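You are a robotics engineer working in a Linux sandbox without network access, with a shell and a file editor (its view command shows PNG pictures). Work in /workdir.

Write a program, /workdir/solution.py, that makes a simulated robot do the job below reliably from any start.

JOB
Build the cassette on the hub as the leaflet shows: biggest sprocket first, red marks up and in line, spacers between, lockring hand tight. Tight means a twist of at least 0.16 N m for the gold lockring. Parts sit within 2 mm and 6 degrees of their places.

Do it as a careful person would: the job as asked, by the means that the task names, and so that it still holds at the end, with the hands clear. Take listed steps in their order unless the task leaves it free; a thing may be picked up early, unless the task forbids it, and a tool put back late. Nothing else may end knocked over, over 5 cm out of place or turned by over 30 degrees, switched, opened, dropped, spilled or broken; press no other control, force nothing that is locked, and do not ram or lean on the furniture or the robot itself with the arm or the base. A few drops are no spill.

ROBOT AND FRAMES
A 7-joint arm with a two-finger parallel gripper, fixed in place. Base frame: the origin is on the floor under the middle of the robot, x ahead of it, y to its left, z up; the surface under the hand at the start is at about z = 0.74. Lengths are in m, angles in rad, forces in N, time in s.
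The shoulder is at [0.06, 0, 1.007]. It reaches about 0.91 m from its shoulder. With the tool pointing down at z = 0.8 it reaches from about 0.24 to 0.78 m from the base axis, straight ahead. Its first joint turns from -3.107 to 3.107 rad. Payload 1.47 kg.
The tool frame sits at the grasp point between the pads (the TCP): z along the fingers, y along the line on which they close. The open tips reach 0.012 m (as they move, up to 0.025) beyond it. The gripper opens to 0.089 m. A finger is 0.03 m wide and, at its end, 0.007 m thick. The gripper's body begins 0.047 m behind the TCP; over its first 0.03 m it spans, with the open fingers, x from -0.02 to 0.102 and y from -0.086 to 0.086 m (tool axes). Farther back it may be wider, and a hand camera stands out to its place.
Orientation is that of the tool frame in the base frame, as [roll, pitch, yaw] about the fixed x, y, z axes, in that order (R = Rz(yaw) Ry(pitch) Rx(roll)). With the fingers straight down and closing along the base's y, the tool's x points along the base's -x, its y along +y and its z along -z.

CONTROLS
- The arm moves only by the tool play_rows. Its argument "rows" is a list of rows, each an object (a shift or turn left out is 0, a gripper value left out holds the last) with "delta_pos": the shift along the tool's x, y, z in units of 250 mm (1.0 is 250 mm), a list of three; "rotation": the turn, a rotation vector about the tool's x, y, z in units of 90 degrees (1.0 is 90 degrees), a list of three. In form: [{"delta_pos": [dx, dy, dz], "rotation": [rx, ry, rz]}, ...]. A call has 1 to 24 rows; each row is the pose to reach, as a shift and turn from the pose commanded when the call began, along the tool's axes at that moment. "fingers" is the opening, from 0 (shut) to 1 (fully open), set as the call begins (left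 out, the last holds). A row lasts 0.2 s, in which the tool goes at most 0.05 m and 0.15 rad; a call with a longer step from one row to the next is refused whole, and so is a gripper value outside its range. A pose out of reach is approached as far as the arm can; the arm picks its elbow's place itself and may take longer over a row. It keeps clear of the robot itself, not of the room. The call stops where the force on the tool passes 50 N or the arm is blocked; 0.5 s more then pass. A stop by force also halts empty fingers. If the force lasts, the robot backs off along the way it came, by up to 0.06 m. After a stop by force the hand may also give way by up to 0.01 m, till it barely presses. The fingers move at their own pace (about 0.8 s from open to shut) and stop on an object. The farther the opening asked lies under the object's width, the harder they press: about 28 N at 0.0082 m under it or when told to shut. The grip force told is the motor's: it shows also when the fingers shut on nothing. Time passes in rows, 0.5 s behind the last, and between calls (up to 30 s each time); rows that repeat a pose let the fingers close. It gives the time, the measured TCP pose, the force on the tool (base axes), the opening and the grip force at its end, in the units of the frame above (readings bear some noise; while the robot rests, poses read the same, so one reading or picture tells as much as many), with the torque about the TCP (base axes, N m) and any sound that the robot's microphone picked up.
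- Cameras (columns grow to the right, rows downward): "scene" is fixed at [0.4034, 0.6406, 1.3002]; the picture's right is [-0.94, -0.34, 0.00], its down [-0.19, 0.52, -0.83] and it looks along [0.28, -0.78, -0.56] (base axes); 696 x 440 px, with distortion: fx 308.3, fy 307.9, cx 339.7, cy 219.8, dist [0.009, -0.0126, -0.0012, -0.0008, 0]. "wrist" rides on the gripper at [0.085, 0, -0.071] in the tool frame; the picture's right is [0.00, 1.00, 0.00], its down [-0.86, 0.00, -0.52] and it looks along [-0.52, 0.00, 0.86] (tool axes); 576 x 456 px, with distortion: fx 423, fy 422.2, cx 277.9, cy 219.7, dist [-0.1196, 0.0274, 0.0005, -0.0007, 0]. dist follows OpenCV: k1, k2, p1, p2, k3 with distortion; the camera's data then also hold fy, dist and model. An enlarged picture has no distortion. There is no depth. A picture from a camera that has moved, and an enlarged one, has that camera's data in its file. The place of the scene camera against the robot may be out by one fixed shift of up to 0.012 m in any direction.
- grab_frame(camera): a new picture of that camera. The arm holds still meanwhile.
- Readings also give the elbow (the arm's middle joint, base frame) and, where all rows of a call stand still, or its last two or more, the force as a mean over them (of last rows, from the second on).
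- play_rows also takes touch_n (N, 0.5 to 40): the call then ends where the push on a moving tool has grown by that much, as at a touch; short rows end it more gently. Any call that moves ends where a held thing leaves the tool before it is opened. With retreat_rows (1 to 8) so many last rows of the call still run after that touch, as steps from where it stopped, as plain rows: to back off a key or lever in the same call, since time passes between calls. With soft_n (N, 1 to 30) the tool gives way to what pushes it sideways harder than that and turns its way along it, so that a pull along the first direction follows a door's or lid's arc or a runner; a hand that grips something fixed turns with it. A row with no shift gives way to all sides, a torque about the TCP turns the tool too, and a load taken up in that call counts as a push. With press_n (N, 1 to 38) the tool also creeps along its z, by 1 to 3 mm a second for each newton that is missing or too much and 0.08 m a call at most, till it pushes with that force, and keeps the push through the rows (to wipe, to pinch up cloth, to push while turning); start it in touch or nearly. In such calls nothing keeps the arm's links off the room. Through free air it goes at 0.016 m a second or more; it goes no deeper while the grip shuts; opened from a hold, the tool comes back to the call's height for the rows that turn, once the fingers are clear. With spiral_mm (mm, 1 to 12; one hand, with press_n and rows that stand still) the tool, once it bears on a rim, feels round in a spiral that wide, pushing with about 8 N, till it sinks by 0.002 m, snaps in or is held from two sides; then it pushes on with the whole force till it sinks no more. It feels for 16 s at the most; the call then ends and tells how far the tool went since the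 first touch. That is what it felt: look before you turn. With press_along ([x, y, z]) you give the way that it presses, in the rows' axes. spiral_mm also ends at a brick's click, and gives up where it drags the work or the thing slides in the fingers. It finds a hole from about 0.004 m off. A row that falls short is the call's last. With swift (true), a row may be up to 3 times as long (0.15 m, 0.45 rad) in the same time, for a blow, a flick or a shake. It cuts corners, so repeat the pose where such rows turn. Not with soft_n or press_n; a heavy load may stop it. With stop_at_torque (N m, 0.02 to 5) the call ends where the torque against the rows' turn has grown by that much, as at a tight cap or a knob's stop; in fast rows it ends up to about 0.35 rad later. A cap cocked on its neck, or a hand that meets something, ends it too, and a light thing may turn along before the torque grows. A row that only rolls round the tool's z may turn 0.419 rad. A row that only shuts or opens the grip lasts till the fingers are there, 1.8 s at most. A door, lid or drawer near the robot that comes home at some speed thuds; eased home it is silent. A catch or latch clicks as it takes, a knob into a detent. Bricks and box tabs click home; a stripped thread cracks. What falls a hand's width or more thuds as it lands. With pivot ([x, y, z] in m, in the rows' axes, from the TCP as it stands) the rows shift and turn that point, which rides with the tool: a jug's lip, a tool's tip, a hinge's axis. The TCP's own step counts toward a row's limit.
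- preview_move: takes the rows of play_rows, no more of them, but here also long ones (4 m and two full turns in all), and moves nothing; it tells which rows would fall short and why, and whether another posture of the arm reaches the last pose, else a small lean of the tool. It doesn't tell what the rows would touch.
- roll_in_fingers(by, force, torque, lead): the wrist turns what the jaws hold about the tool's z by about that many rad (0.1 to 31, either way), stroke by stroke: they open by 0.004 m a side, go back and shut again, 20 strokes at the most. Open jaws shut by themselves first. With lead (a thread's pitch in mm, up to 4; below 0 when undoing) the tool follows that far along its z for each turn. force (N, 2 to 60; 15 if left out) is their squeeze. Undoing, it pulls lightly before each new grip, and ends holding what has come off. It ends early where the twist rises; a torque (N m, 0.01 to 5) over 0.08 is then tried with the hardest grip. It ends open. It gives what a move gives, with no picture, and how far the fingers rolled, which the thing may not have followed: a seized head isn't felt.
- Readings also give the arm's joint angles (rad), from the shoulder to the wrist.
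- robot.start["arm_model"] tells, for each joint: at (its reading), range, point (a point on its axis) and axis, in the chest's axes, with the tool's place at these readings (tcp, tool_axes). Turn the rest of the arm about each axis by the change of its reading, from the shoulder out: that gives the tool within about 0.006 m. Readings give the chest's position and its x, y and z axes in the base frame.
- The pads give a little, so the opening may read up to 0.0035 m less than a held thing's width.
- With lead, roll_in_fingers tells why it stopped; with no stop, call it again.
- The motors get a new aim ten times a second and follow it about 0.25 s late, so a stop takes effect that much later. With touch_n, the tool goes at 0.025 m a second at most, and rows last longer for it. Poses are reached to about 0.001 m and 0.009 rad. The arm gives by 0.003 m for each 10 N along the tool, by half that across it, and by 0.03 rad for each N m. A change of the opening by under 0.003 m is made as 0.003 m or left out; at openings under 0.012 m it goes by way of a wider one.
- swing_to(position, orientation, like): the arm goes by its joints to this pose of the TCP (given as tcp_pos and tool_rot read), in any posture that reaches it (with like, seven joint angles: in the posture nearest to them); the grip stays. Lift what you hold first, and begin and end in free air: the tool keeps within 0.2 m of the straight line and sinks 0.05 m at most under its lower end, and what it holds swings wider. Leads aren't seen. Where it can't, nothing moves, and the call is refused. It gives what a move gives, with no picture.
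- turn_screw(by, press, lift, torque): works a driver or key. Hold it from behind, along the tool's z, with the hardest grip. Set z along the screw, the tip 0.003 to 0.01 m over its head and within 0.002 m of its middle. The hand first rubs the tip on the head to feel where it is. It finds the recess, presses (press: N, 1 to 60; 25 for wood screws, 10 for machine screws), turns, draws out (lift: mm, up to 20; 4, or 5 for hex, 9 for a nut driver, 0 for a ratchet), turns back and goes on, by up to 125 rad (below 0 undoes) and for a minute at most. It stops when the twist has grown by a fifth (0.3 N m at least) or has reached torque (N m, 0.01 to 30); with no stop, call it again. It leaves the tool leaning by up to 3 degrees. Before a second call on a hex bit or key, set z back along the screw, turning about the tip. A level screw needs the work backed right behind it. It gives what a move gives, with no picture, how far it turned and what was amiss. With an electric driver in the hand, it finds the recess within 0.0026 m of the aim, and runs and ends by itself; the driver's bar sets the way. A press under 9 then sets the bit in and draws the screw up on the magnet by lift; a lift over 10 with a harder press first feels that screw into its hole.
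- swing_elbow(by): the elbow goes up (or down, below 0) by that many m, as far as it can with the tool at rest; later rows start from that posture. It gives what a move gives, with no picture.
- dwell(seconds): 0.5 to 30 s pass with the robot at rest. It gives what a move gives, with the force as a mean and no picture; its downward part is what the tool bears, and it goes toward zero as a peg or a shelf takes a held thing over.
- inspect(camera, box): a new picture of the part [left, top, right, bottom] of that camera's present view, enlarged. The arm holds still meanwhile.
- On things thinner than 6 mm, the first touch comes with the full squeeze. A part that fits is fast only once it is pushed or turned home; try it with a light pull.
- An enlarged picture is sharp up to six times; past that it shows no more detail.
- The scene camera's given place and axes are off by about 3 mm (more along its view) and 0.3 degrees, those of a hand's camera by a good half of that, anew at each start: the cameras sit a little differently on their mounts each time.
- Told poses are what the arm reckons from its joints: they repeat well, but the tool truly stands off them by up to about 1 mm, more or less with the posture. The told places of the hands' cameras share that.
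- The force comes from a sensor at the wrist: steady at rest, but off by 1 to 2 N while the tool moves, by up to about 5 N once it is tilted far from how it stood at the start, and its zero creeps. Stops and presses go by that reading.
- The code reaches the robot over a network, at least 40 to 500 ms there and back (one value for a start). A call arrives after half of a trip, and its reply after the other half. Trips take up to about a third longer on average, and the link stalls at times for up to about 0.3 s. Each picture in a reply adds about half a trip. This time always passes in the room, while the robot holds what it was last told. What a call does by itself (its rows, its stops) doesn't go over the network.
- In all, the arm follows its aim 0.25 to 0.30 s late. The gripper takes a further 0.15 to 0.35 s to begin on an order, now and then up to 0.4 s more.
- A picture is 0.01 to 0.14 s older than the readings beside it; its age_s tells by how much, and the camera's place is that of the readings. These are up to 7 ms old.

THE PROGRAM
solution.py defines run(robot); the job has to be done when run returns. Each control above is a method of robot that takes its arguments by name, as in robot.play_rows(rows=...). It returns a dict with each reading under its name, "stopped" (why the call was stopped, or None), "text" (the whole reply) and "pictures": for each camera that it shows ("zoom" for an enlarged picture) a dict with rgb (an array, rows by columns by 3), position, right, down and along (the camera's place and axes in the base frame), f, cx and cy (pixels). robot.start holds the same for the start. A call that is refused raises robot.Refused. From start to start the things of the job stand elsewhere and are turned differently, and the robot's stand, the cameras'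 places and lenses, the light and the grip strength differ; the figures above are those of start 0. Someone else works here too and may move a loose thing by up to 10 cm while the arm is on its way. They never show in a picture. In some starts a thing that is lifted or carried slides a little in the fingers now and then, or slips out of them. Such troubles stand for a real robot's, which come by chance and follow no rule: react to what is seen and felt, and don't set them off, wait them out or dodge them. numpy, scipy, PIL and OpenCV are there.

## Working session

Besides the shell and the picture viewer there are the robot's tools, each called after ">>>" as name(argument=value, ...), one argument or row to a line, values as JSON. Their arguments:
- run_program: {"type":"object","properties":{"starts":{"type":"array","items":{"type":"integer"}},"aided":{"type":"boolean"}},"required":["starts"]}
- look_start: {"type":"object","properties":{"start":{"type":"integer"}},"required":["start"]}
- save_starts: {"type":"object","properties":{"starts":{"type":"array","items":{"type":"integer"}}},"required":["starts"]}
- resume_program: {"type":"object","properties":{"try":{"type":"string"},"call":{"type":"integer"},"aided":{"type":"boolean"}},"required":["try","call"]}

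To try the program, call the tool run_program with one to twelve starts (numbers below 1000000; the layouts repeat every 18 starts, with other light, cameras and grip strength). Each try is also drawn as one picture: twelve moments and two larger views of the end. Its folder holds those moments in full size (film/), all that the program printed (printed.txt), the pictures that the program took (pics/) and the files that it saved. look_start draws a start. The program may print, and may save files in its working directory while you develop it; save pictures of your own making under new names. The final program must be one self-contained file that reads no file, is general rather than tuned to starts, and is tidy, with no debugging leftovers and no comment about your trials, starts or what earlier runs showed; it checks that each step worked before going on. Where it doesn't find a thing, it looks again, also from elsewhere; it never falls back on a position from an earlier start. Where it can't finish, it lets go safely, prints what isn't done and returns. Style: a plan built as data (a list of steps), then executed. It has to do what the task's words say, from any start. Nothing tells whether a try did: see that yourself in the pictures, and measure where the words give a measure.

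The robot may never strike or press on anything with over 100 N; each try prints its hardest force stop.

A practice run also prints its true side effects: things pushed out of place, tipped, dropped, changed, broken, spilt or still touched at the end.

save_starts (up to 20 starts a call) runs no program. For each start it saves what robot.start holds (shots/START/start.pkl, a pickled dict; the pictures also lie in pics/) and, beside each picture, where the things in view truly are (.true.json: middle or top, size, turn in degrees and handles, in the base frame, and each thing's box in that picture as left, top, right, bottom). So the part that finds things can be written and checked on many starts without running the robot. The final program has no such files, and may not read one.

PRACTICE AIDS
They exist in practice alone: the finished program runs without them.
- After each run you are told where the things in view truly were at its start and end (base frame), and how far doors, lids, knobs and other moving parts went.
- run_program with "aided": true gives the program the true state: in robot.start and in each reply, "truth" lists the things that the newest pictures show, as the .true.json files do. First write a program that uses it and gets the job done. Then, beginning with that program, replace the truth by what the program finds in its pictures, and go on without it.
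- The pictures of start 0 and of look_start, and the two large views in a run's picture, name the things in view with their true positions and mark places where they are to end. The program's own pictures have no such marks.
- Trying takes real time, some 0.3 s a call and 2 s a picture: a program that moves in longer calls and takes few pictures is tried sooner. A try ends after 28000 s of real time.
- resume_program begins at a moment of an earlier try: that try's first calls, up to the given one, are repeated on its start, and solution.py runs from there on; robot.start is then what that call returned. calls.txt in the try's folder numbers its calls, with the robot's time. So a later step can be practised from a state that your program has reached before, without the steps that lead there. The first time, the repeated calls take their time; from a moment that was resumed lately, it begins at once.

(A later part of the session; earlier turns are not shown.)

```bash
cd /workdir; ls; ls my; wc -l my/*.py; cat my/core.py
```

```text
my
pics
runs
shots
solution.py
start0
arm0.py
bundle.py
camX.npy
core.py
dev.py
e1.py
e10.py
e2.py
e3.py
e4.py
e5.py
e6.py
e7.py
e8.py
e9.py
g1.py
g10.py
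g2.py
g3.py
g4.py
g5.py
g6.py
g7.py
g8.py
g9.py
geo.py
leaf.png
lib.py
m.png
m2.png
mont.py
scene0.png
scene1.png
wrist0.png
wrist1.png
   59 my/arm0.py
   44 my/bundle.py
  275 my/core.py
   22 my/dev.py
   16 my/e1.py
   10 my/e10.py
   27 my/e2.py
   37 my/e3.py
   21 my/e4.py
   42 my/e5.py
   44 my/e6.py
   28 my/e7.py
   25 my/e8.py
   30 my/e9.py
   19 my/g1.py
   16 my/g10.py
   22 my/g2.py
   41 my/g3.py
   37 my/g4.py
   20 my/g5.py
   20 my/g6.py
   21 my/g7.py
   42 my/g8.py
   23 my/g9.py
   46 my/geo.py
   77 my/lib.py
   12 my/mont.py
 1076 total
import cv2
import numpy as np
from scipy.spatial.transform import Rotation

MM = 0.001
UP = np.array([0.0, 0.0, 1.0])

# The hand camera's nominal mount, in the tool frame (rows: right, down, along).
CAMERA_PLACE = np.array([0.0849, 0.0002, -0.0707])
CAMERA_AXES = np.array([[0.0, 1.0, 0.0], [-0.856, 0.0, -0.517], [-0.517, 0.0, 0.856]])

CHAIN_PITCH = 12.7 * MM
SPROCKET_THICKNESS = 1.8 * MM
SPACER_THICKNESS = 2.55 * MM
SPACER_RADII = (17.5 * MM, 20.9 * MM)
LOCKRING_RADII = (11.7 * MM, 20.0 * MM)


def wrap(angle):
    return (angle + np.pi) % (2 * np.pi) - np.pi


def unit(v):
    return v / np.maximum(np.linalg.norm(v, axis=-1, keepdims=True), 1e-12)


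def turn_z(angle):
    return Rotation.from_euler("z", angle).as_matrix()


class Pose:
    """A rigid placement: position p and axes R."""

    def __init__(self, p=(0.0, 0.0, 0.0), R=None):
        self.p = np.array(p, float)
        self.R = np.eye(3) if R is None else np.array(R, float)

    def __matmul__(self, other):
        return Pose(self.p + self.R @ other.p, self.R @ other.R)

    def inverse(self):
        return Pose(-self.R.T @ self.p, self.R.T)

    def apply(self, points):
        return points @ self.R.T + self.p

    def nudged(self, step):
        """Shifted by step[:3] and turned about its own origin by the rotation vector step[3:]."""
        return Pose(self.p + step[:3], Rotation.from_rotvec(step[3:]).as_matrix() @ self.R)

    def offset_from(self, other):
        return np.r_[self.p - other.p, Rotation.from_matrix(self.R @ other.R.T).as_rotvec()]

    @property
    def yaw(self):
        return np.arctan2(self.R[1, 0], self.R[0, 0])

    @property
    def tilt(self):
        return np.arccos(np.clip(self.R[2, 2], -1.0, 1.0))


NOMINAL_MOUNT = Pose(CAMERA_PLACE, unit(CAMERA_AXES).T)


class View:
    """A hand-camera picture, placed in the base frame through the calibrated mount."""

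    def __init__(self, picture, mount):
        self.rgb = picture["rgb"]
        axes = np.array([picture["right"], picture["down"], picture["along"]], float).T
        told = Pose(picture["position"], Rotation.from_matrix(axes).as_matrix())
        self.tool = told @ NOMINAL_MOUNT.inverse()
        self.camera = self.tool @ mount
        self.focal = np.array([picture["f"], picture.get("fy", picture["f"])], float)
        self.centre = np.array([picture["cx"], picture["cy"]], float)
        self.dist = np.array(picture.get("dist", np.zeros(5)), float)
        self.size = np.array(self.rgb.shape[1::-1])
        self._smooth = {}

    def project(self, points):
        local = (points - self.camera.p) @ self.camera.R
        xy = local[..., :2] / np.maximum(local[..., 2:], 1e-3)
        if self.dist.any():
            k1, k2, p1, p2, k3 = self.dist
            x, y = xy[..., 0], xy[..., 1]
            r2 = np.minimum(x * x + y * y, 1.5)
            gain = 1 + r2 * (k1 + r2 * (k2 + r2 * k3))
            xy = np.stack([x * gain + 2 * p1 * x * y + p2 * (r2 + 2 * x * x),
                           y * gain + 2 * p2 * x * y + p1 * (r2 + 2 * y * y)], axis=-1)
        return xy * self.focal + self.centre

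    def contains(self, pixels, margin=2):
        return ((pixels >= margin) & (pixels <= self.size - 1 - margin)).all(axis=-1)

    def pixels_per_metre(self, point):
        return self.focal[0] / max((point - self.camera.p) @ self.camera.R[:, 2], 0.02)

    def smooth(self, sigma):
        """The picture blurred, on a scale that evens out contrast between dark and bright."""
        sigma = round(sigma, 1)
        if sigma not in self._smooth:
            self._smooth[sigma] = cv2.GaussianBlur(
                np.sqrt(self.rgb.astype(np.float32) + 20) * 20, (0, 0), sigma)
        return self._smooth[sigma]


def sample(image, pixels):
    """Bilinear values of an image at an array of (column, row) places of shape (m, n, 2)."""
    pixels = pixels.astype(np.float32)
    return cv2.remap(image, pixels[..., 0], pixels[..., 1], cv2.INTER_LINEAR,
                     borderMode=cv2.BORDER_REPLICATE)


class Outline:
    """Edge samples of a thing in its own frame.

    `faces` is, for an edge that shows from one side only, the direction of that side, else zero.
    """

    def __init__(self, points, tangents, faces=None):
        self.points, self.tangents = points, tangents
        self.faces = np.zeros_like(points) if faces is None else faces

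    def __add__(self, other):
        return Outline(np.vstack([self.points, other.points]), np.vstack([self.tangents, other.tangents]),
                       np.vstack([self.faces, other.faces]))

    def seen_from(self, side):
        """The same edges, showing only to eyes on their right (side 1) or left (side -1)."""
        return Outline(self.points, self.tangents, side * np.cross(self.tangents, UP))

    def lowered(self, depth):
        return Outline(self.points - depth * UP, self.tangents, self.faces)

    def in_view(self, view, pose):
        """Base-frame points of the edges that the view can show, their pixels and edge normals."""
        points = pose.apply(self.points)
        pixels = view.project(points)
        along = unit(view.project(points + 1e-5 * self.tangents @ pose.R.T) - pixels)
        facing = ((self.faces @ pose.R.T) * unit(view.camera.p - points)).sum(axis=1)
        keep = view.contains(pixels) & ((facing > 0.05) | ~self.faces.any(axis=1))
        return self.points[keep], pixels[keep], np.c_[along[:, 1], -along[:, 0]][keep]


def path_outline(corners, spacing):
    """Evenly spaced samples along a polyline."""
    corners = np.asarray(corners, float)
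    steps = np.diff(corners, axis=0)
    ends = np.cumsum(np.linalg.norm(steps, axis=1))
    count = max(int(round(ends[-1] / spacing)), 1)
    at = (np.arange(count) + 0.5) * ends[-1] / count
    index = np.searchsorted(ends, at)
    tangents = unit(steps[index])
    return Outline(corners[index + 1] - tangents * (ends[index] - at)[:, None], tangents)


def polar_outline(angles, radii, z, spacing):
    return path_outline(np.c_[radii * np.cos(angles), radii * np.sin(angles), np.full(len(angles), z)], spacing)


def circle_outline(radius, z=0.0, spacing=0.8 * MM):
    return polar_outline(np.linspace(0, 2 * np.pi, 181), radius, z, spacing)


def spline_outline(inner, outer, half_width, marked_half_width, z=0.0):
    """Nine splines: at the inner radius around every 40 degrees, widest at the red mark."""
    degrees = np.arange(0.0, 360.1, 0.2)
    off_middle = abs((degrees + 20) % 40 - 20)
    limit = np.where(abs(wrap(np.radians(degrees))) < np.radians(20), marked_half_width, half_width)
    return polar_outline(np.radians(degrees), np.where(off_middle < limit, inner, outer), z, 0.55 * MM)


def pitch_radius(teeth):
    return CHAIN_PITCH / 2 / np.sin(np.pi / teeth)


def sprocket_outline(teeth):
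    """Origin in the middle of the top face, x toward the red mark, which lies under a tooth."""
    angles = np.linspace(0, 2 * np.pi, 100 * teeth + 1)
    phase = abs((angles * teeth / (2 * np.pi) + 0.5) % 1 - 0.5)
    height = np.interp(phase, [0, 0.062, 0.11, 0.158, 0.2, 0.24, 0.3, 0.39, 0.5],
                       [2.0, 1.97, 1.18, 0.09, -1.09, -2.01, -2.92, -3.62, -3.86]) * MM
    rim = polar_outline(angles, pitch_radius(teeth) + height, 0.0, 1.0 * MM)
    bore = spline_outline(16.26 * MM, 17.45 * MM, 8.1, 13.3)
    return rim + bore


def spacer_outline():
    inner, outer = (circle_outline(r) for r in SPACER_RADII)
    return (inner + outer + inner.lowered(SPACER_THICKNESS).seen_from(-1)
            + outer.lowered(SPACER_THICKNESS).seen_from(1))


def lockring_outline():
    inner, outer = LOCKRING_RADII
    chamfer = 0.65 * MM
    return (circle_outline(inner, -chamfer) + circle_outline(inner + chamfer)
            + circle_outline(outer, -chamfer) + circle_outline(outer - chamfer))


def hub_outline():
    """Origin in the middle of the freehub's top rim, x toward the red stripe."""
    axle = (circle_outline(5 * MM, 12 * MM) + circle_outline(7.5 * MM, 8 * MM)
            + circle_outline(8.5 * MM, 7 * MM))
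    return (axle + circle_outline(15.07 * MM) + spline_outline(15.52 * MM, 16.32 * MM, 12.5, 17.4)
            + spline_outline(16.02 * MM, 17.25 * MM, 9.8, 14.8, -0.9 * MM))


def finger_outline():
    """Straight silhouette edges of the fully open fingers, in the tool frame."""
    lines = [((-11, 44.4, 11.0), (12, 44.4, 11.0)), ((-14.5, 44.4, 7), (-14.5, 44.4, -16)),
             ((16, 47.5, 9.3), (16, 50.5, 9.3)), ((16, 51.1, 8), (16, 51.1, -2)),
             ((16, 51.9, -7), (16, 51.9, -18))]
    pieces = [path_outline(np.array(line) * [1, side, 1] * MM, 0.7 * MM) for line in lines for side in (-1, 1)]
    return sum(pieces[1:], pieces[0])


def nearest_edges(view, pixels, normals, reach):
    """For each pixel, the signed distance along its normal to the best edge, and that edge's strength."""
    step = max(0.5, reach / 12)
    offsets = np.arange(-np.ceil(reach / step) - 2, np.ceil(reach / step) + 3) * step
    profile = sample(view.smooth(max(0.8, reach / 5)), pixels[:, None] + offsets[:, None] * normals[:, None])
    slope = np.linalg.norm(profile[:, 2:] - profile[:, :-2], axis=2) / (2 * step) * max(1.0, reach / 4)
    before, middle, after = slope[:, :-2], slope[:, 1:-1], slope[:, 2:]
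    offsets = offsets[2:-2]
    merit = np.sqrt(middle) * np.exp(-(offsets / reach) ** 2) * ((middle >= before) & (middle >= after))
    at = np.arange(len(pixels)), merit.argmax(axis=1)
    bend = np.minimum(before[at] - 2 * middle[at] + after[at], -1e-6)
    distance = offsets[at[1]] + step * np.clip((before[at] - after[at]) / (2 * bend), -0.5, 0.5)
    return distance, np.where(merit[at] > 0, middle[at], 0.0)


def fit_outline(views, outline, start, leeway, reaches=(1.0, 0.7, 0.5, 0.35, 0.25, 0.25), prior=None):
    """Pull a pose onto the pictures' edges; returns it with the share of its outline that matches.

    leeway is the expected spread about the prior (three shifts, three turns); reaches are in mm.
    """
    pose, prior, share = start, prior or start, 0.0
    stiffness = np.diag(1 / np.asarray(leeway, float) ** 2)
    for reach in reaches:
        matches = []
        for view in views:
            points, pixels, normals = outline.in_view(view, pose)
            if len(points) < 20:
                return pose, 0.0
            scale = view.pixels_per_metre(pose.p)
            window = max(reach * MM * scale, 1.5)
            distance, strength = nearest_edges(view, pixels, normals, window)
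            matches.append((view, points, pixels + distance[:, None] * normals, normals,
                            np.clip((strength - 1.5) / 2.5, 0, 1), window, scale))
        for _ in range(4):
            hessian, gradient, shares = stiffness.copy(), stiffness @ prior.offset_from(pose), []
            for view, points, edges, normals, trust, window, scale in matches:
                world = pose.apply(points)
                pixels = view.project(world)
                error = ((edges - pixels) * normals).sum(axis=1)
                by_shift = np.stack([((view.project(world + 1e-5 * axis) - pixels) * normals).sum(axis=1) / 1e-5
                                     for axis in np.eye(3)], axis=1)
                jacobian = np.c_[by_shift, np.cross(world - pose.p, by_shift)]
                weight = trust / (1 + (error / (0.3 * window)) ** 2) ** 2 / window ** 2
                hessian += jacobian.T @ (jacobian * weight[:, None])
                gradient += jacobian.T @ (error * weight)
                shares.append(np.mean(trust * (abs(error) < max(0.13 * MM * scale, 0.7))))
            pose, share = pose.nudged(np.linalg.solve(hessian, gradient)), float(np.mean(shares))
    return pose, share


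def calibrate_mount(picture):
    """The camera's true mount, from where the fully open fingers show; and how well they match."""
    view = View(picture, NOMINAL_MOUNT)
    view.camera = NOMINAL_MOUNT
    fingers, share = fit_outline([view], finger_outline(), Pose(), [3 * MM] * 3 + [0.003] * 3,
                                 reaches=(4, 3, 2, 1.2, 0.8, 0.5, 0.4, 0.4))
    return fingers.inverse() @ NOMINAL_MOUNT, share
```

```bash
cd /workdir; cat my/arm0.py; cat my/e6.py; cat my/e10.py; cat my/dev.py; cat my/mont.py
```

```text
import pickle
np.set_printoptions(suppress=True,precision=2,linewidth=170)
def down(heading):
    return turn_z(heading) @ np.diag([-1.0, 1.0, -1.0])
def tip_reach(w):
    return np.sqrt((54.7*MM)**2-(w/2-9.4*MM)**2)-30.5*MM
class Arm:
    def __init__(s, robot):
        s.robot=robot; s.note(robot.start); s.aim=s.tool; s.mount=NOMINAL_MOUNT
    def note(s,l):
        s.last=l; s.tool=Pose(l['tcp_pos'],Rotation.from_euler('xyz',l['tool_rot']).as_matrix())
        s.force=np.array(l['force']); s.torque=np.array(l['torque']); s.width=l['gripper_width']
        known=('clock','tcp_pos','tool_rot','force:','torque','gripper_width','grasp_force','joint angles','elbow','joints allow','chest')
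        ex=[x for x in l['text'].split('\n') if not x.startswith(known)]
        if ex and l is not s.robot.start: print('   note:',ex)
    def play(s,poses,**kw):
        rows=[]
        for P in poses:
            d=s.aim.inverse()@P
            rows.append(dict(delta_pos=(d.p/0.25).tolist(),rotation=(Rotation.from_matrix(d.R).as_rotvec()/(np.pi/2)).tolist()))
        s.note(s.robot.play_rows(rows=rows,**kw))
        e=s.tool.offset_from(poses[-1])
        if s.last['stopped'] or 'press_n' in kw: 
            s.aim=Pose([*poses[-1].p[:2],s.tool.p[2]],poses[-1].R)
            if np.linalg.norm(e[:2])>1.5*MM or np.linalg.norm(e[3:])>0.02 or 'spiral_mm' in kw: s.aim=s.tool
        elif np.linalg.norm(e[:3])>2.5*MM: print('   short',e*1000); s.aim=s.tool
        else: s.aim=poses[-1]
    def line(s,a,b,step=0.045,astep=0.14):
        e=b.offset_from(a); n=max(1,int(np.ceil(max(np.linalg.norm(e[:3])/step,np.linalg.norm(e[3:])/astep))))
        return [a.nudged(e*i/n) for i in range(1,n+1)]
    def go(s,*targets,step=0.045,hold=0,**kw):
        poses=[]; a=s.aim
        for t in targets: poses+=s.line(a,t,step); a=t
        poses+=[a]*hold
        for i in range(0,len(poses),24):
            s.play(poses[i:i+24],**kw)
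            if s.last['stopped']: break
    def up(s,dz): return Pose(s.aim.p+dz*UP,s.aim.R)
    def swing(s,p,h):
        az=np.arctan2(p[1],p[0]-0.06); q7=(az-h)%(2*np.pi)-np.pi
        s.note(s.robot.swing_to(position=list(map(float,p)),orientation=Rotation.from_matrix(down(h)).as_euler('xyz').tolist(),like=[float(az),0.1,0,1.8,0,1.2,float(q7)]))
        s.aim=Pose(p,down(h))
    def grip(s,w):
        s.play([s.aim],fingers=float(np.clip((w+0.001)/0.09,0,1)))
    def show(s,tag=''):
        l=s.last
        print(tag,'t',l['clock'],'p',s.tool.p*1000,'err',s.tool.offset_from(s.aim)*1000,'F',l['force'],'T',l['torque'],'w',l['gripper_width'],'g',l['grasp_force'],l['stopped'])
    def look(s,name=None):
        pic=s.robot.grab_frame(camera='wrist')['pictures']['wrist']
        if name: pickle.dump(dict(pic),open(name+'.pkl','wb'))
        s.view=View(pic,s.mount); return s.view
    def zoom(s,X,r,name=None):
        v=s.view; u,w=v.project(np.array(X)); k=np.clip(228/(r*v.pixels_per_metre(X)),1,5); a,b=288/k,228/k
        u=np.clip(u,a,576-a); w=np.clip(w,b,456-b)
        pic=s.robot.inspect(camera='wrist',box=[int(round(x)) for x in (u-a,w-b,u+a,w+b)])['pictures']['zoom']
        if name: pickle.dump(dict(pic),open(name+'.pkl','wb'))
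        return View(pic,s.mount)
def fmt(P): return f'{P.p*1000} yaw {np.degrees(P.yaw):.2f} tilt {np.degrees(P.R[:2,2])}'
SPR={21:(0.326,0.022,-108),19:(0.32,-0.092,-105),17:(0.316,-0.194,-69),16:(0.438,0.022,-120),15:(0.426,-0.078,-84),14:(0.418,-0.18,-75),13:(0.532,0.012,-113),12:(0.522,-0.084,-122),11:(0.5128,-0.1767,-106.7)}
SPA=[(0.298,-0.326),(0.304,-0.389),(0.31,-0.453),(0.362,-0.32),(0.368,-0.383),(0.374,-0.447),(0.426,-0.314),(0.432,-0.377)]
WIDE=(3,2,1.5,1,.7,.5,.35,.25)
def move_part(a,hub,N,P,depth,seat):
    O=sprocket_outline(N) if N else spacer_outline(); th=1.8*MM if N else 2.55*MM
    w=2*pitch_radius(N)+2*MM if N else 41*MM
    yl=.05 if N else 1e-4
    rel=np.pi/2
    print('=====',N)
    a.play([a.aim],fingers=float(min(1,(w+0.012)/0.09)))
    a.go(Pose([*a.aim.p[:2],0.92],a.aim.R),Pose([*P.p[:2],0.92],down(P.yaw+rel)),Pose(P.p+0.04*UP,down(P.yaw+rel)),hold=3)
    v=a.look(); P,sh=fit_outline([v],O,P,[.003]*3+[.002,.002,yl],reaches=WIDE); print(' part',fmt(P),sh)
    G=Pose(P.p+(tip_reach(w)-th-depth)*UP,down(P.yaw+rel))
    a.go(Pose(G.p+0.008*UP,G.R),step=0.015)
    a.go(G,step=0.002,touch_n=3); a.show('down')
    a.grip(w-0.012); a.show('grip')
    v=a.look(); P,sh=fit_outline([v],O,P,[.003]*3+[.02,.02,yl]); H=v.tool.inverse()@P; print(' part',fmt(P),sh,H.p*1000)
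    a.go(a.up(0.01),step=0.004)
    def over(dz): return Pose(hub.p+dz*UP,turn_z(hub.yaw))@H.inverse()
    T=over(0.03)
    a.go(a.up(0.92-a.aim.p[2]),Pose([*T.p[:2],0.92],T.R),T,hold=3); a.show('over')
    v=a.look(); P,sh=fit_outline([v],O,v.tool@H,[.003]*3+[.02,.02,yl]); H=v.tool.inverse()@P; print(' part',fmt(P),sh,H.p*1000)
    z=a.zoom(P.p,w/2); P2,sh=fit_outline([z],O,P,[.003]*3+[.02,.02,yl]); H2=z.tool.inverse()@P2; print(' partz',fmt(P2),sh,H2.p*1000)
    a.go(over(0.005),step=0.01,hold=3); a.show('hover')
    a.go(over(seat+th-0.003),step=0.0015,touch_n=4); a.show('insert')
    v=a.look(); P,sh=fit_outline([v],O,v.tool@H,[.003]*3+[.02,.02,yl]); print(' part',fmt(P),sh,(v.tool.inverse()@P).p*1000,'rel hub',(P.p-hub.p)*1000,'seat',(seat+th)*1000)
    a.grip(w+0.006); a.show('open')
    a.go(Pose([*a.aim.p[:2],hub.p[2]+0.04],a.aim.R),step=0.015,hold=2)
    v=a.look(); P,sh=fit_outline([v],O,Pose(hub.p+(seat+th)*UP,turn_z(hub.yaw)),[.003]*3+[.02,.02,yl]); print(' seated',fmt(P),sh,(P.p-hub.p)*1000)
    return seat+th
def run(robot):
    a=Arm(robot)
    a.mount,sh=calibrate_mount(robot.start['pictures']['wrist']); print('mount',a.mount.offset_from(NOMINAL_MOUNT)*1000,sh)
    h=-np.pi/2
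    a.swing([0.45,-0.2,1.0],h); a.show('swing')
    hub=Pose([0.554,-0.338,0.856],turn_z(np.pi)); HO=hub_outline()
    for d in ([0,0,0.04],):
        a.go(Pose(hub.p+d,down(h)),hold=3); a.show('hub look')
        v=a.look(); P,sh=fit_outline([v],HO,hub,[.003]*3+[.002,.002,.05],reaches=(2,1.5,1,.7,.5,.35,.25)); print(' hub',fmt(P),sh)
        hub,sh=fit_outline([a.zoom(P.p,0.024)],HO,P,[.003]*3+[.002,.002,.05],reaches=(.5,.35,.25,.2)); print(' hubz',fmt(hub),sh)
    seat=-35.4*MM
    for i,(N,(x,y,yaw)) in enumerate(SPR.items()):
        seat=move_part(a,hub,N,Pose([x-0.0005,y+0.0015,0.7762],turn_z(np.radians(yaw-90))),2*MM,seat)
        if i<8: seat=move_part(a,hub,0,Pose([SPA[i][0],SPA[i][1]+0.002,0.7709],turn_z(np.pi)),1.5*MM,seat)
def run(robot):
    a=Arm(robot)
    def pose(az):
        h=az-np.pi/2
        return Pose([0.06+0.47*np.cos(az),0.47*np.sin(az),1.08],turn_z(h)@Rotation.from_euler('y',0.26).as_matrix()@np.diag([-1.,1,-1]))
    az=np.radians(80); P=pose(az)
    a.note(robot.swing_to(position=P.p.tolist(),orientation=Rotation.from_matrix(P.R).as_euler('xyz').tolist(),like=[float(az),0.1,0,1.8,0,1.2,-np.pi/2])); a.aim=P
    for d in (80,50,20,-10,-40):
        a.go(pose(np.radians(d)),hold=2); a.show(f'az {d}'); print(a.last['joint angles'])
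        a.look()
import sys, json, pickle, glob, os
sys.path.insert(0,'/workdir/my')
import numpy as np, cv2
np.set_printoptions(suppress=True,precision=2,linewidth=170)
def loadpic(path):
    d=json.load(open(path+'.json')); d['rgb']=np.ascontiguousarray(cv2.imread(path+'.png')[:,:,::-1]); return d
def draw(view,items,scale=1):
    im=view.rgb[:,:,::-1].copy()
    if scale!=1: im=cv2.resize(im,None,fx=scale,fy=scale,interpolation=cv2.INTER_CUBIC)
    for o,pose in items:
        for u,v in o.in_view(view,pose)[1]:
            x,y=int(round((u+.5)*scale-.5)),int(round((v+.5)*scale-.5)); im[y:y+2,x:x+2]=(0,255,0)
    return im
def grid(ims,cols,name='/workdir/my/m.png',labels=None):
    H=max(i.shape[0] for i in ims); W=max(i.shape[1] for i in ims); rows=(len(ims)+cols-1)//cols
    M=np.zeros((rows*H,cols*W,3),np.uint8)
    for k,im in enumerate(ims):
        im=im.copy()
        if labels: cv2.putText(im,str(labels[k]),(5,16),0,0.5,(0,255,255),1)
        M[k//cols*H:k//cols*H+im.shape[0],k%cols*W:k%cols*W+im.shape[1]]=im
    cv2.imwrite(name,M)
TEETH={'twenty-one':21,'nineteen':19,'seventeen':17,'sixteen':16,'fifteen':15,'fourteen':14,'thirteen':13,'twelve':12,'eleven':11}
import sys, cv2, numpy as np
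out=sys.argv[1]; cols=int(sys.argv[2]); scale=float(sys.argv[3]); files=sys.argv[4:]
ims=[]
for f in files:
    im=cv2.imread(f)
    if scale!=1: im=cv2.resize(im,None,fx=scale,fy=scale,interpolation=cv2.INTER_CUBIC if scale>1 else cv2.INTER_AREA)
    cv2.putText(im,f.split('/')[-1][:-4],(5,16),0,0.5,(0,255,0),1); ims.append(im)
H=max(i.shape[0] for i in ims); W=max(i.shape[1] for i in ims)
rows=(len(ims)+cols-1)//cols
M=np.zeros((rows*H,cols*W,3),np.uint8)
for k,im in enumerate(ims): M[k//cols*H:k//cols*H+im.shape[0],k%cols*W:k%cols*W+im.shape[1]]=im
cv2.imwrite(out,M)
```

```bash
cd /workdir; ls runs/013_start0/pics runs/014_start9/pics; python3 my/mont.py my/m.png 3 0.9 runs/013_start0/pics/*wrist.png; python3 my/mont.py my/m2.png 3 0.9 runs/013_start1/pics/*wrist.png; cat my/e7.py my/e8.py my/e9.py
```

```text
runs/013_start0/pics:
000_scene.json
000_scene.png
000_wrist.json
000_wrist.png
004_wrist.json
004_wrist.png
006_wrist.json
006_wrist.png
009_wrist.json
009_wrist.png
011_wrist.json
011_wrist.png
014_wrist.json
014_wrist.png

runs/014_start9/pics:
000_scene.json
000_scene.png
000_wrist.json
000_wrist.png
003_wrist.json
003_wrist.png
006_wrist.json
006_wrist.png
009_wrist.json
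009_wrist.png
011_wrist.json
011_wrist.png
014_wrist.json
014_wrist.png
WIDE=(3,2,1.5,1,.7,.5,.35,.25)
def run(robot):
    a=Arm(robot)
    a.mount=NOMINAL_MOUNT.nudged(np.array([0.53,0.47,-1.02,-0.16,0.24,-0.21])*MM)
    hub=Pose([0.55416,-0.33746,0.85644],turn_z(np.pi)); R=down(-np.pi/2)
    O=lockring_outline(); P=Pose([0.4401,-0.4381,0.7593],turn_z(np.pi)); w=0.0405; yl=1e-4
    a.play([a.aim],fingers=0.6)
    a.go(Pose([*a.aim.p[:2],0.92],R),Pose([*P.p[:2],0.92],R),Pose(P.p+0.045*UP,R),hold=3)
    v=a.look(); P,sh=fit_outline([v],O,P,[.003]*3+[.002,.002,yl],reaches=WIDE); print(' part',fmt(P),sh)
    G=Pose(P.p+(tip_reach(w)-5.5*MM)*UP,R)
    a.go(Pose(G.p+0.01*UP,G.R),step=0.015)
    a.go(G,step=0.002,touch_n=3); a.show('down')
    a.grip(w-0.012); a.show('grip')
    v=a.look(); P,sh=fit_outline([v],O,P,[.003]*3+[.02,.02,yl]); H=v.tool.inverse()@P; print(' part',fmt(P),sh,H.p*1000)
    def over(dz): return Pose(hub.p+dz*UP,turn_z(hub.yaw))@H.inverse()
    T=over(0.04)
    a.go(a.up(0.92-a.aim.p[2]),Pose([*T.p[:2],0.92],T.R),T,hold=3); a.show('over')
    v=a.look(); P,sh=fit_outline([v],O,v.tool@H,[.003]*3+[.02,.02,yl]); H=v.tool.inverse()@P; print(' part',fmt(P),sh,H.p*1000)
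    z=a.zoom(P.p,w/2+0.003); P2,sh=fit_outline([z],O,P,[.003]*3+[.02,.02,yl]); H=z.tool.inverse()@P2; print(' partz',fmt(P2),sh,H.p*1000)
    a.go(over(0.016),step=0.01,hold=3); a.show('hover')
    def see(tag):
        v=a.look(); P,sh=fit_outline([v],O,v.tool@H,[.003]*3+[.02,.02,yl],reaches=WIDE); print(tag,fmt(P),sh,(v.tool.inverse()@P).p*1000,'rel hub',(P.p-hub.p)*1000)
    a.go(over(0.004),step=0.001,touch_n=4); a.show('insert'); see('  touched')
    a.play([a.aim]*5,press_n=4); a.show('press'); see('  pressed')
    for k in range(8):
        a.note(robot.roll_in_fingers(by=6.28,lead=1.0,torque=0.25)); a.aim=a.tool; a.show('roll'); see('  rolled')
        print(a.last['text'])
        if 'twist' in a.last['text']: break
WIDE=(3,2,1.5,1,.7,.5,.35,.25)
def run(robot):
    a=Arm(robot)
    a.mount=NOMINAL_MOUNT.nudged(np.array([0.53,0.47,-1.02,-0.16,0.24,-0.21])*MM)
    hub=Pose([0.55416,-0.33746,0.85644],turn_z(np.pi)); R=down(-np.pi/2)
    O=lockring_outline(); P=Pose(hub.p+0.0115*UP,turn_z(np.pi)); w=0.0405; yl=1e-4
    def see(tag,P):
        v=a.look(); P,sh=fit_outline([v],O,P,[.0003,.0003,.003]+[.005,.005,yl],reaches=WIDE[2:]); print(tag,fmt(P),sh,'rel hub',(P.p-hub.p)*1000); return Pose(P.p,turn_z(np.pi))
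    P=see('start',P)
    for k in range(14):
        p=np.r_[hub.p[:2],P.p[2]+tip_reach(w)-5*MM]
        a.go(Pose(p,down(0.0)))
        a.grip(w-0.012); a.show('grip')
        for j in range(6):
            a.play([Pose(p,down(-(j*np.pi/6+i*np.pi/24))) for i in range(1,5)],stop_at_torque=0.1); a.show('  turn')
            if a.last['stopped']: break
        if a.last['stopped']: break
        a.grip(w+0.010)
        P=see('stroke',P)
    a.aim=a.tool
    for j in range(12):
        a.play([a.aim.nudged(np.array([0,0,0,0,0,-0.02]))]+[a.aim.nudged(np.array([0,0,0,0,0,-0.02]))]*2); a.show(f'  creep {np.degrees(a.tool.yaw):.1f}')
        if abs(a.torque[2])>0.45: break
    a.grip(w+0.010); a.show('open')
    P=see('end',P)
WIDE=(3,2,1.5,1,.7,.5,.35,.25)
def run(robot):
    a=Arm(robot)
    a.mount=NOMINAL_MOUNT.nudged(np.array([0.53,0.47,-1.02,-0.16,0.24,-0.21])*MM)
    hub=Pose([0.55416,-0.33746,0.85644],turn_z(np.pi)); R=down(-np.pi/2)
    O=lockring_outline(); P=Pose(hub.p+0.014*UP,turn_z(np.pi)); w=0.0405; yl=1e-4
    def see(tag,P):
        v=a.look(); z=a.zoom(P.p,0.026); P,sh=fit_outline([z],O,P,[.003,.003,.003]+[.02,.02,yl],reaches=WIDE[2:]); print(tag,fmt(P),sh,'rel hub',(P.p-hub.p)*1000); return Pose(P.p,turn_z(np.pi))
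    P=see('start',P)
    xy=a.tool.p[:2]
    for k in range(5):
        stop=False
        for j in range(9):
            p=np.r_[xy,a.aim.p[2]]
            a.play([Pose(p,down(-np.pi/2-(j*np.pi/6+i*np.pi/24))) for i in (1,2,3,4,4,4)],stop_at_torque=0.15,press_n=3); a.show(f'  turn {k} {j}')
            if a.last['stopped']: stop=True; break
            if j%3==2: P=see('   ring',P)
        if stop: break
        a.grip(w+0.010)
        P=see('stroke',P)
        p=np.r_[xy,P.p[2]+tip_reach(w)-5*MM]
        a.go(Pose(p,down(-np.pi/2-np.pi*0.75)),Pose(p,R))
        P=see('back',P)
        a.grip(w-0.012); a.show('grip')
    a.aim=a.tool
    for j in range(14):
        a.play([a.aim.nudged(np.array([0,0,0,0,0,-0.0175]))]*4); a.show(f'  creep {np.degrees(a.tool.yaw):.1f}')
        if abs(a.torque[2])>0.45: break
    a.grip(w+0.010); a.show('open')
    P=see('end',P)
```

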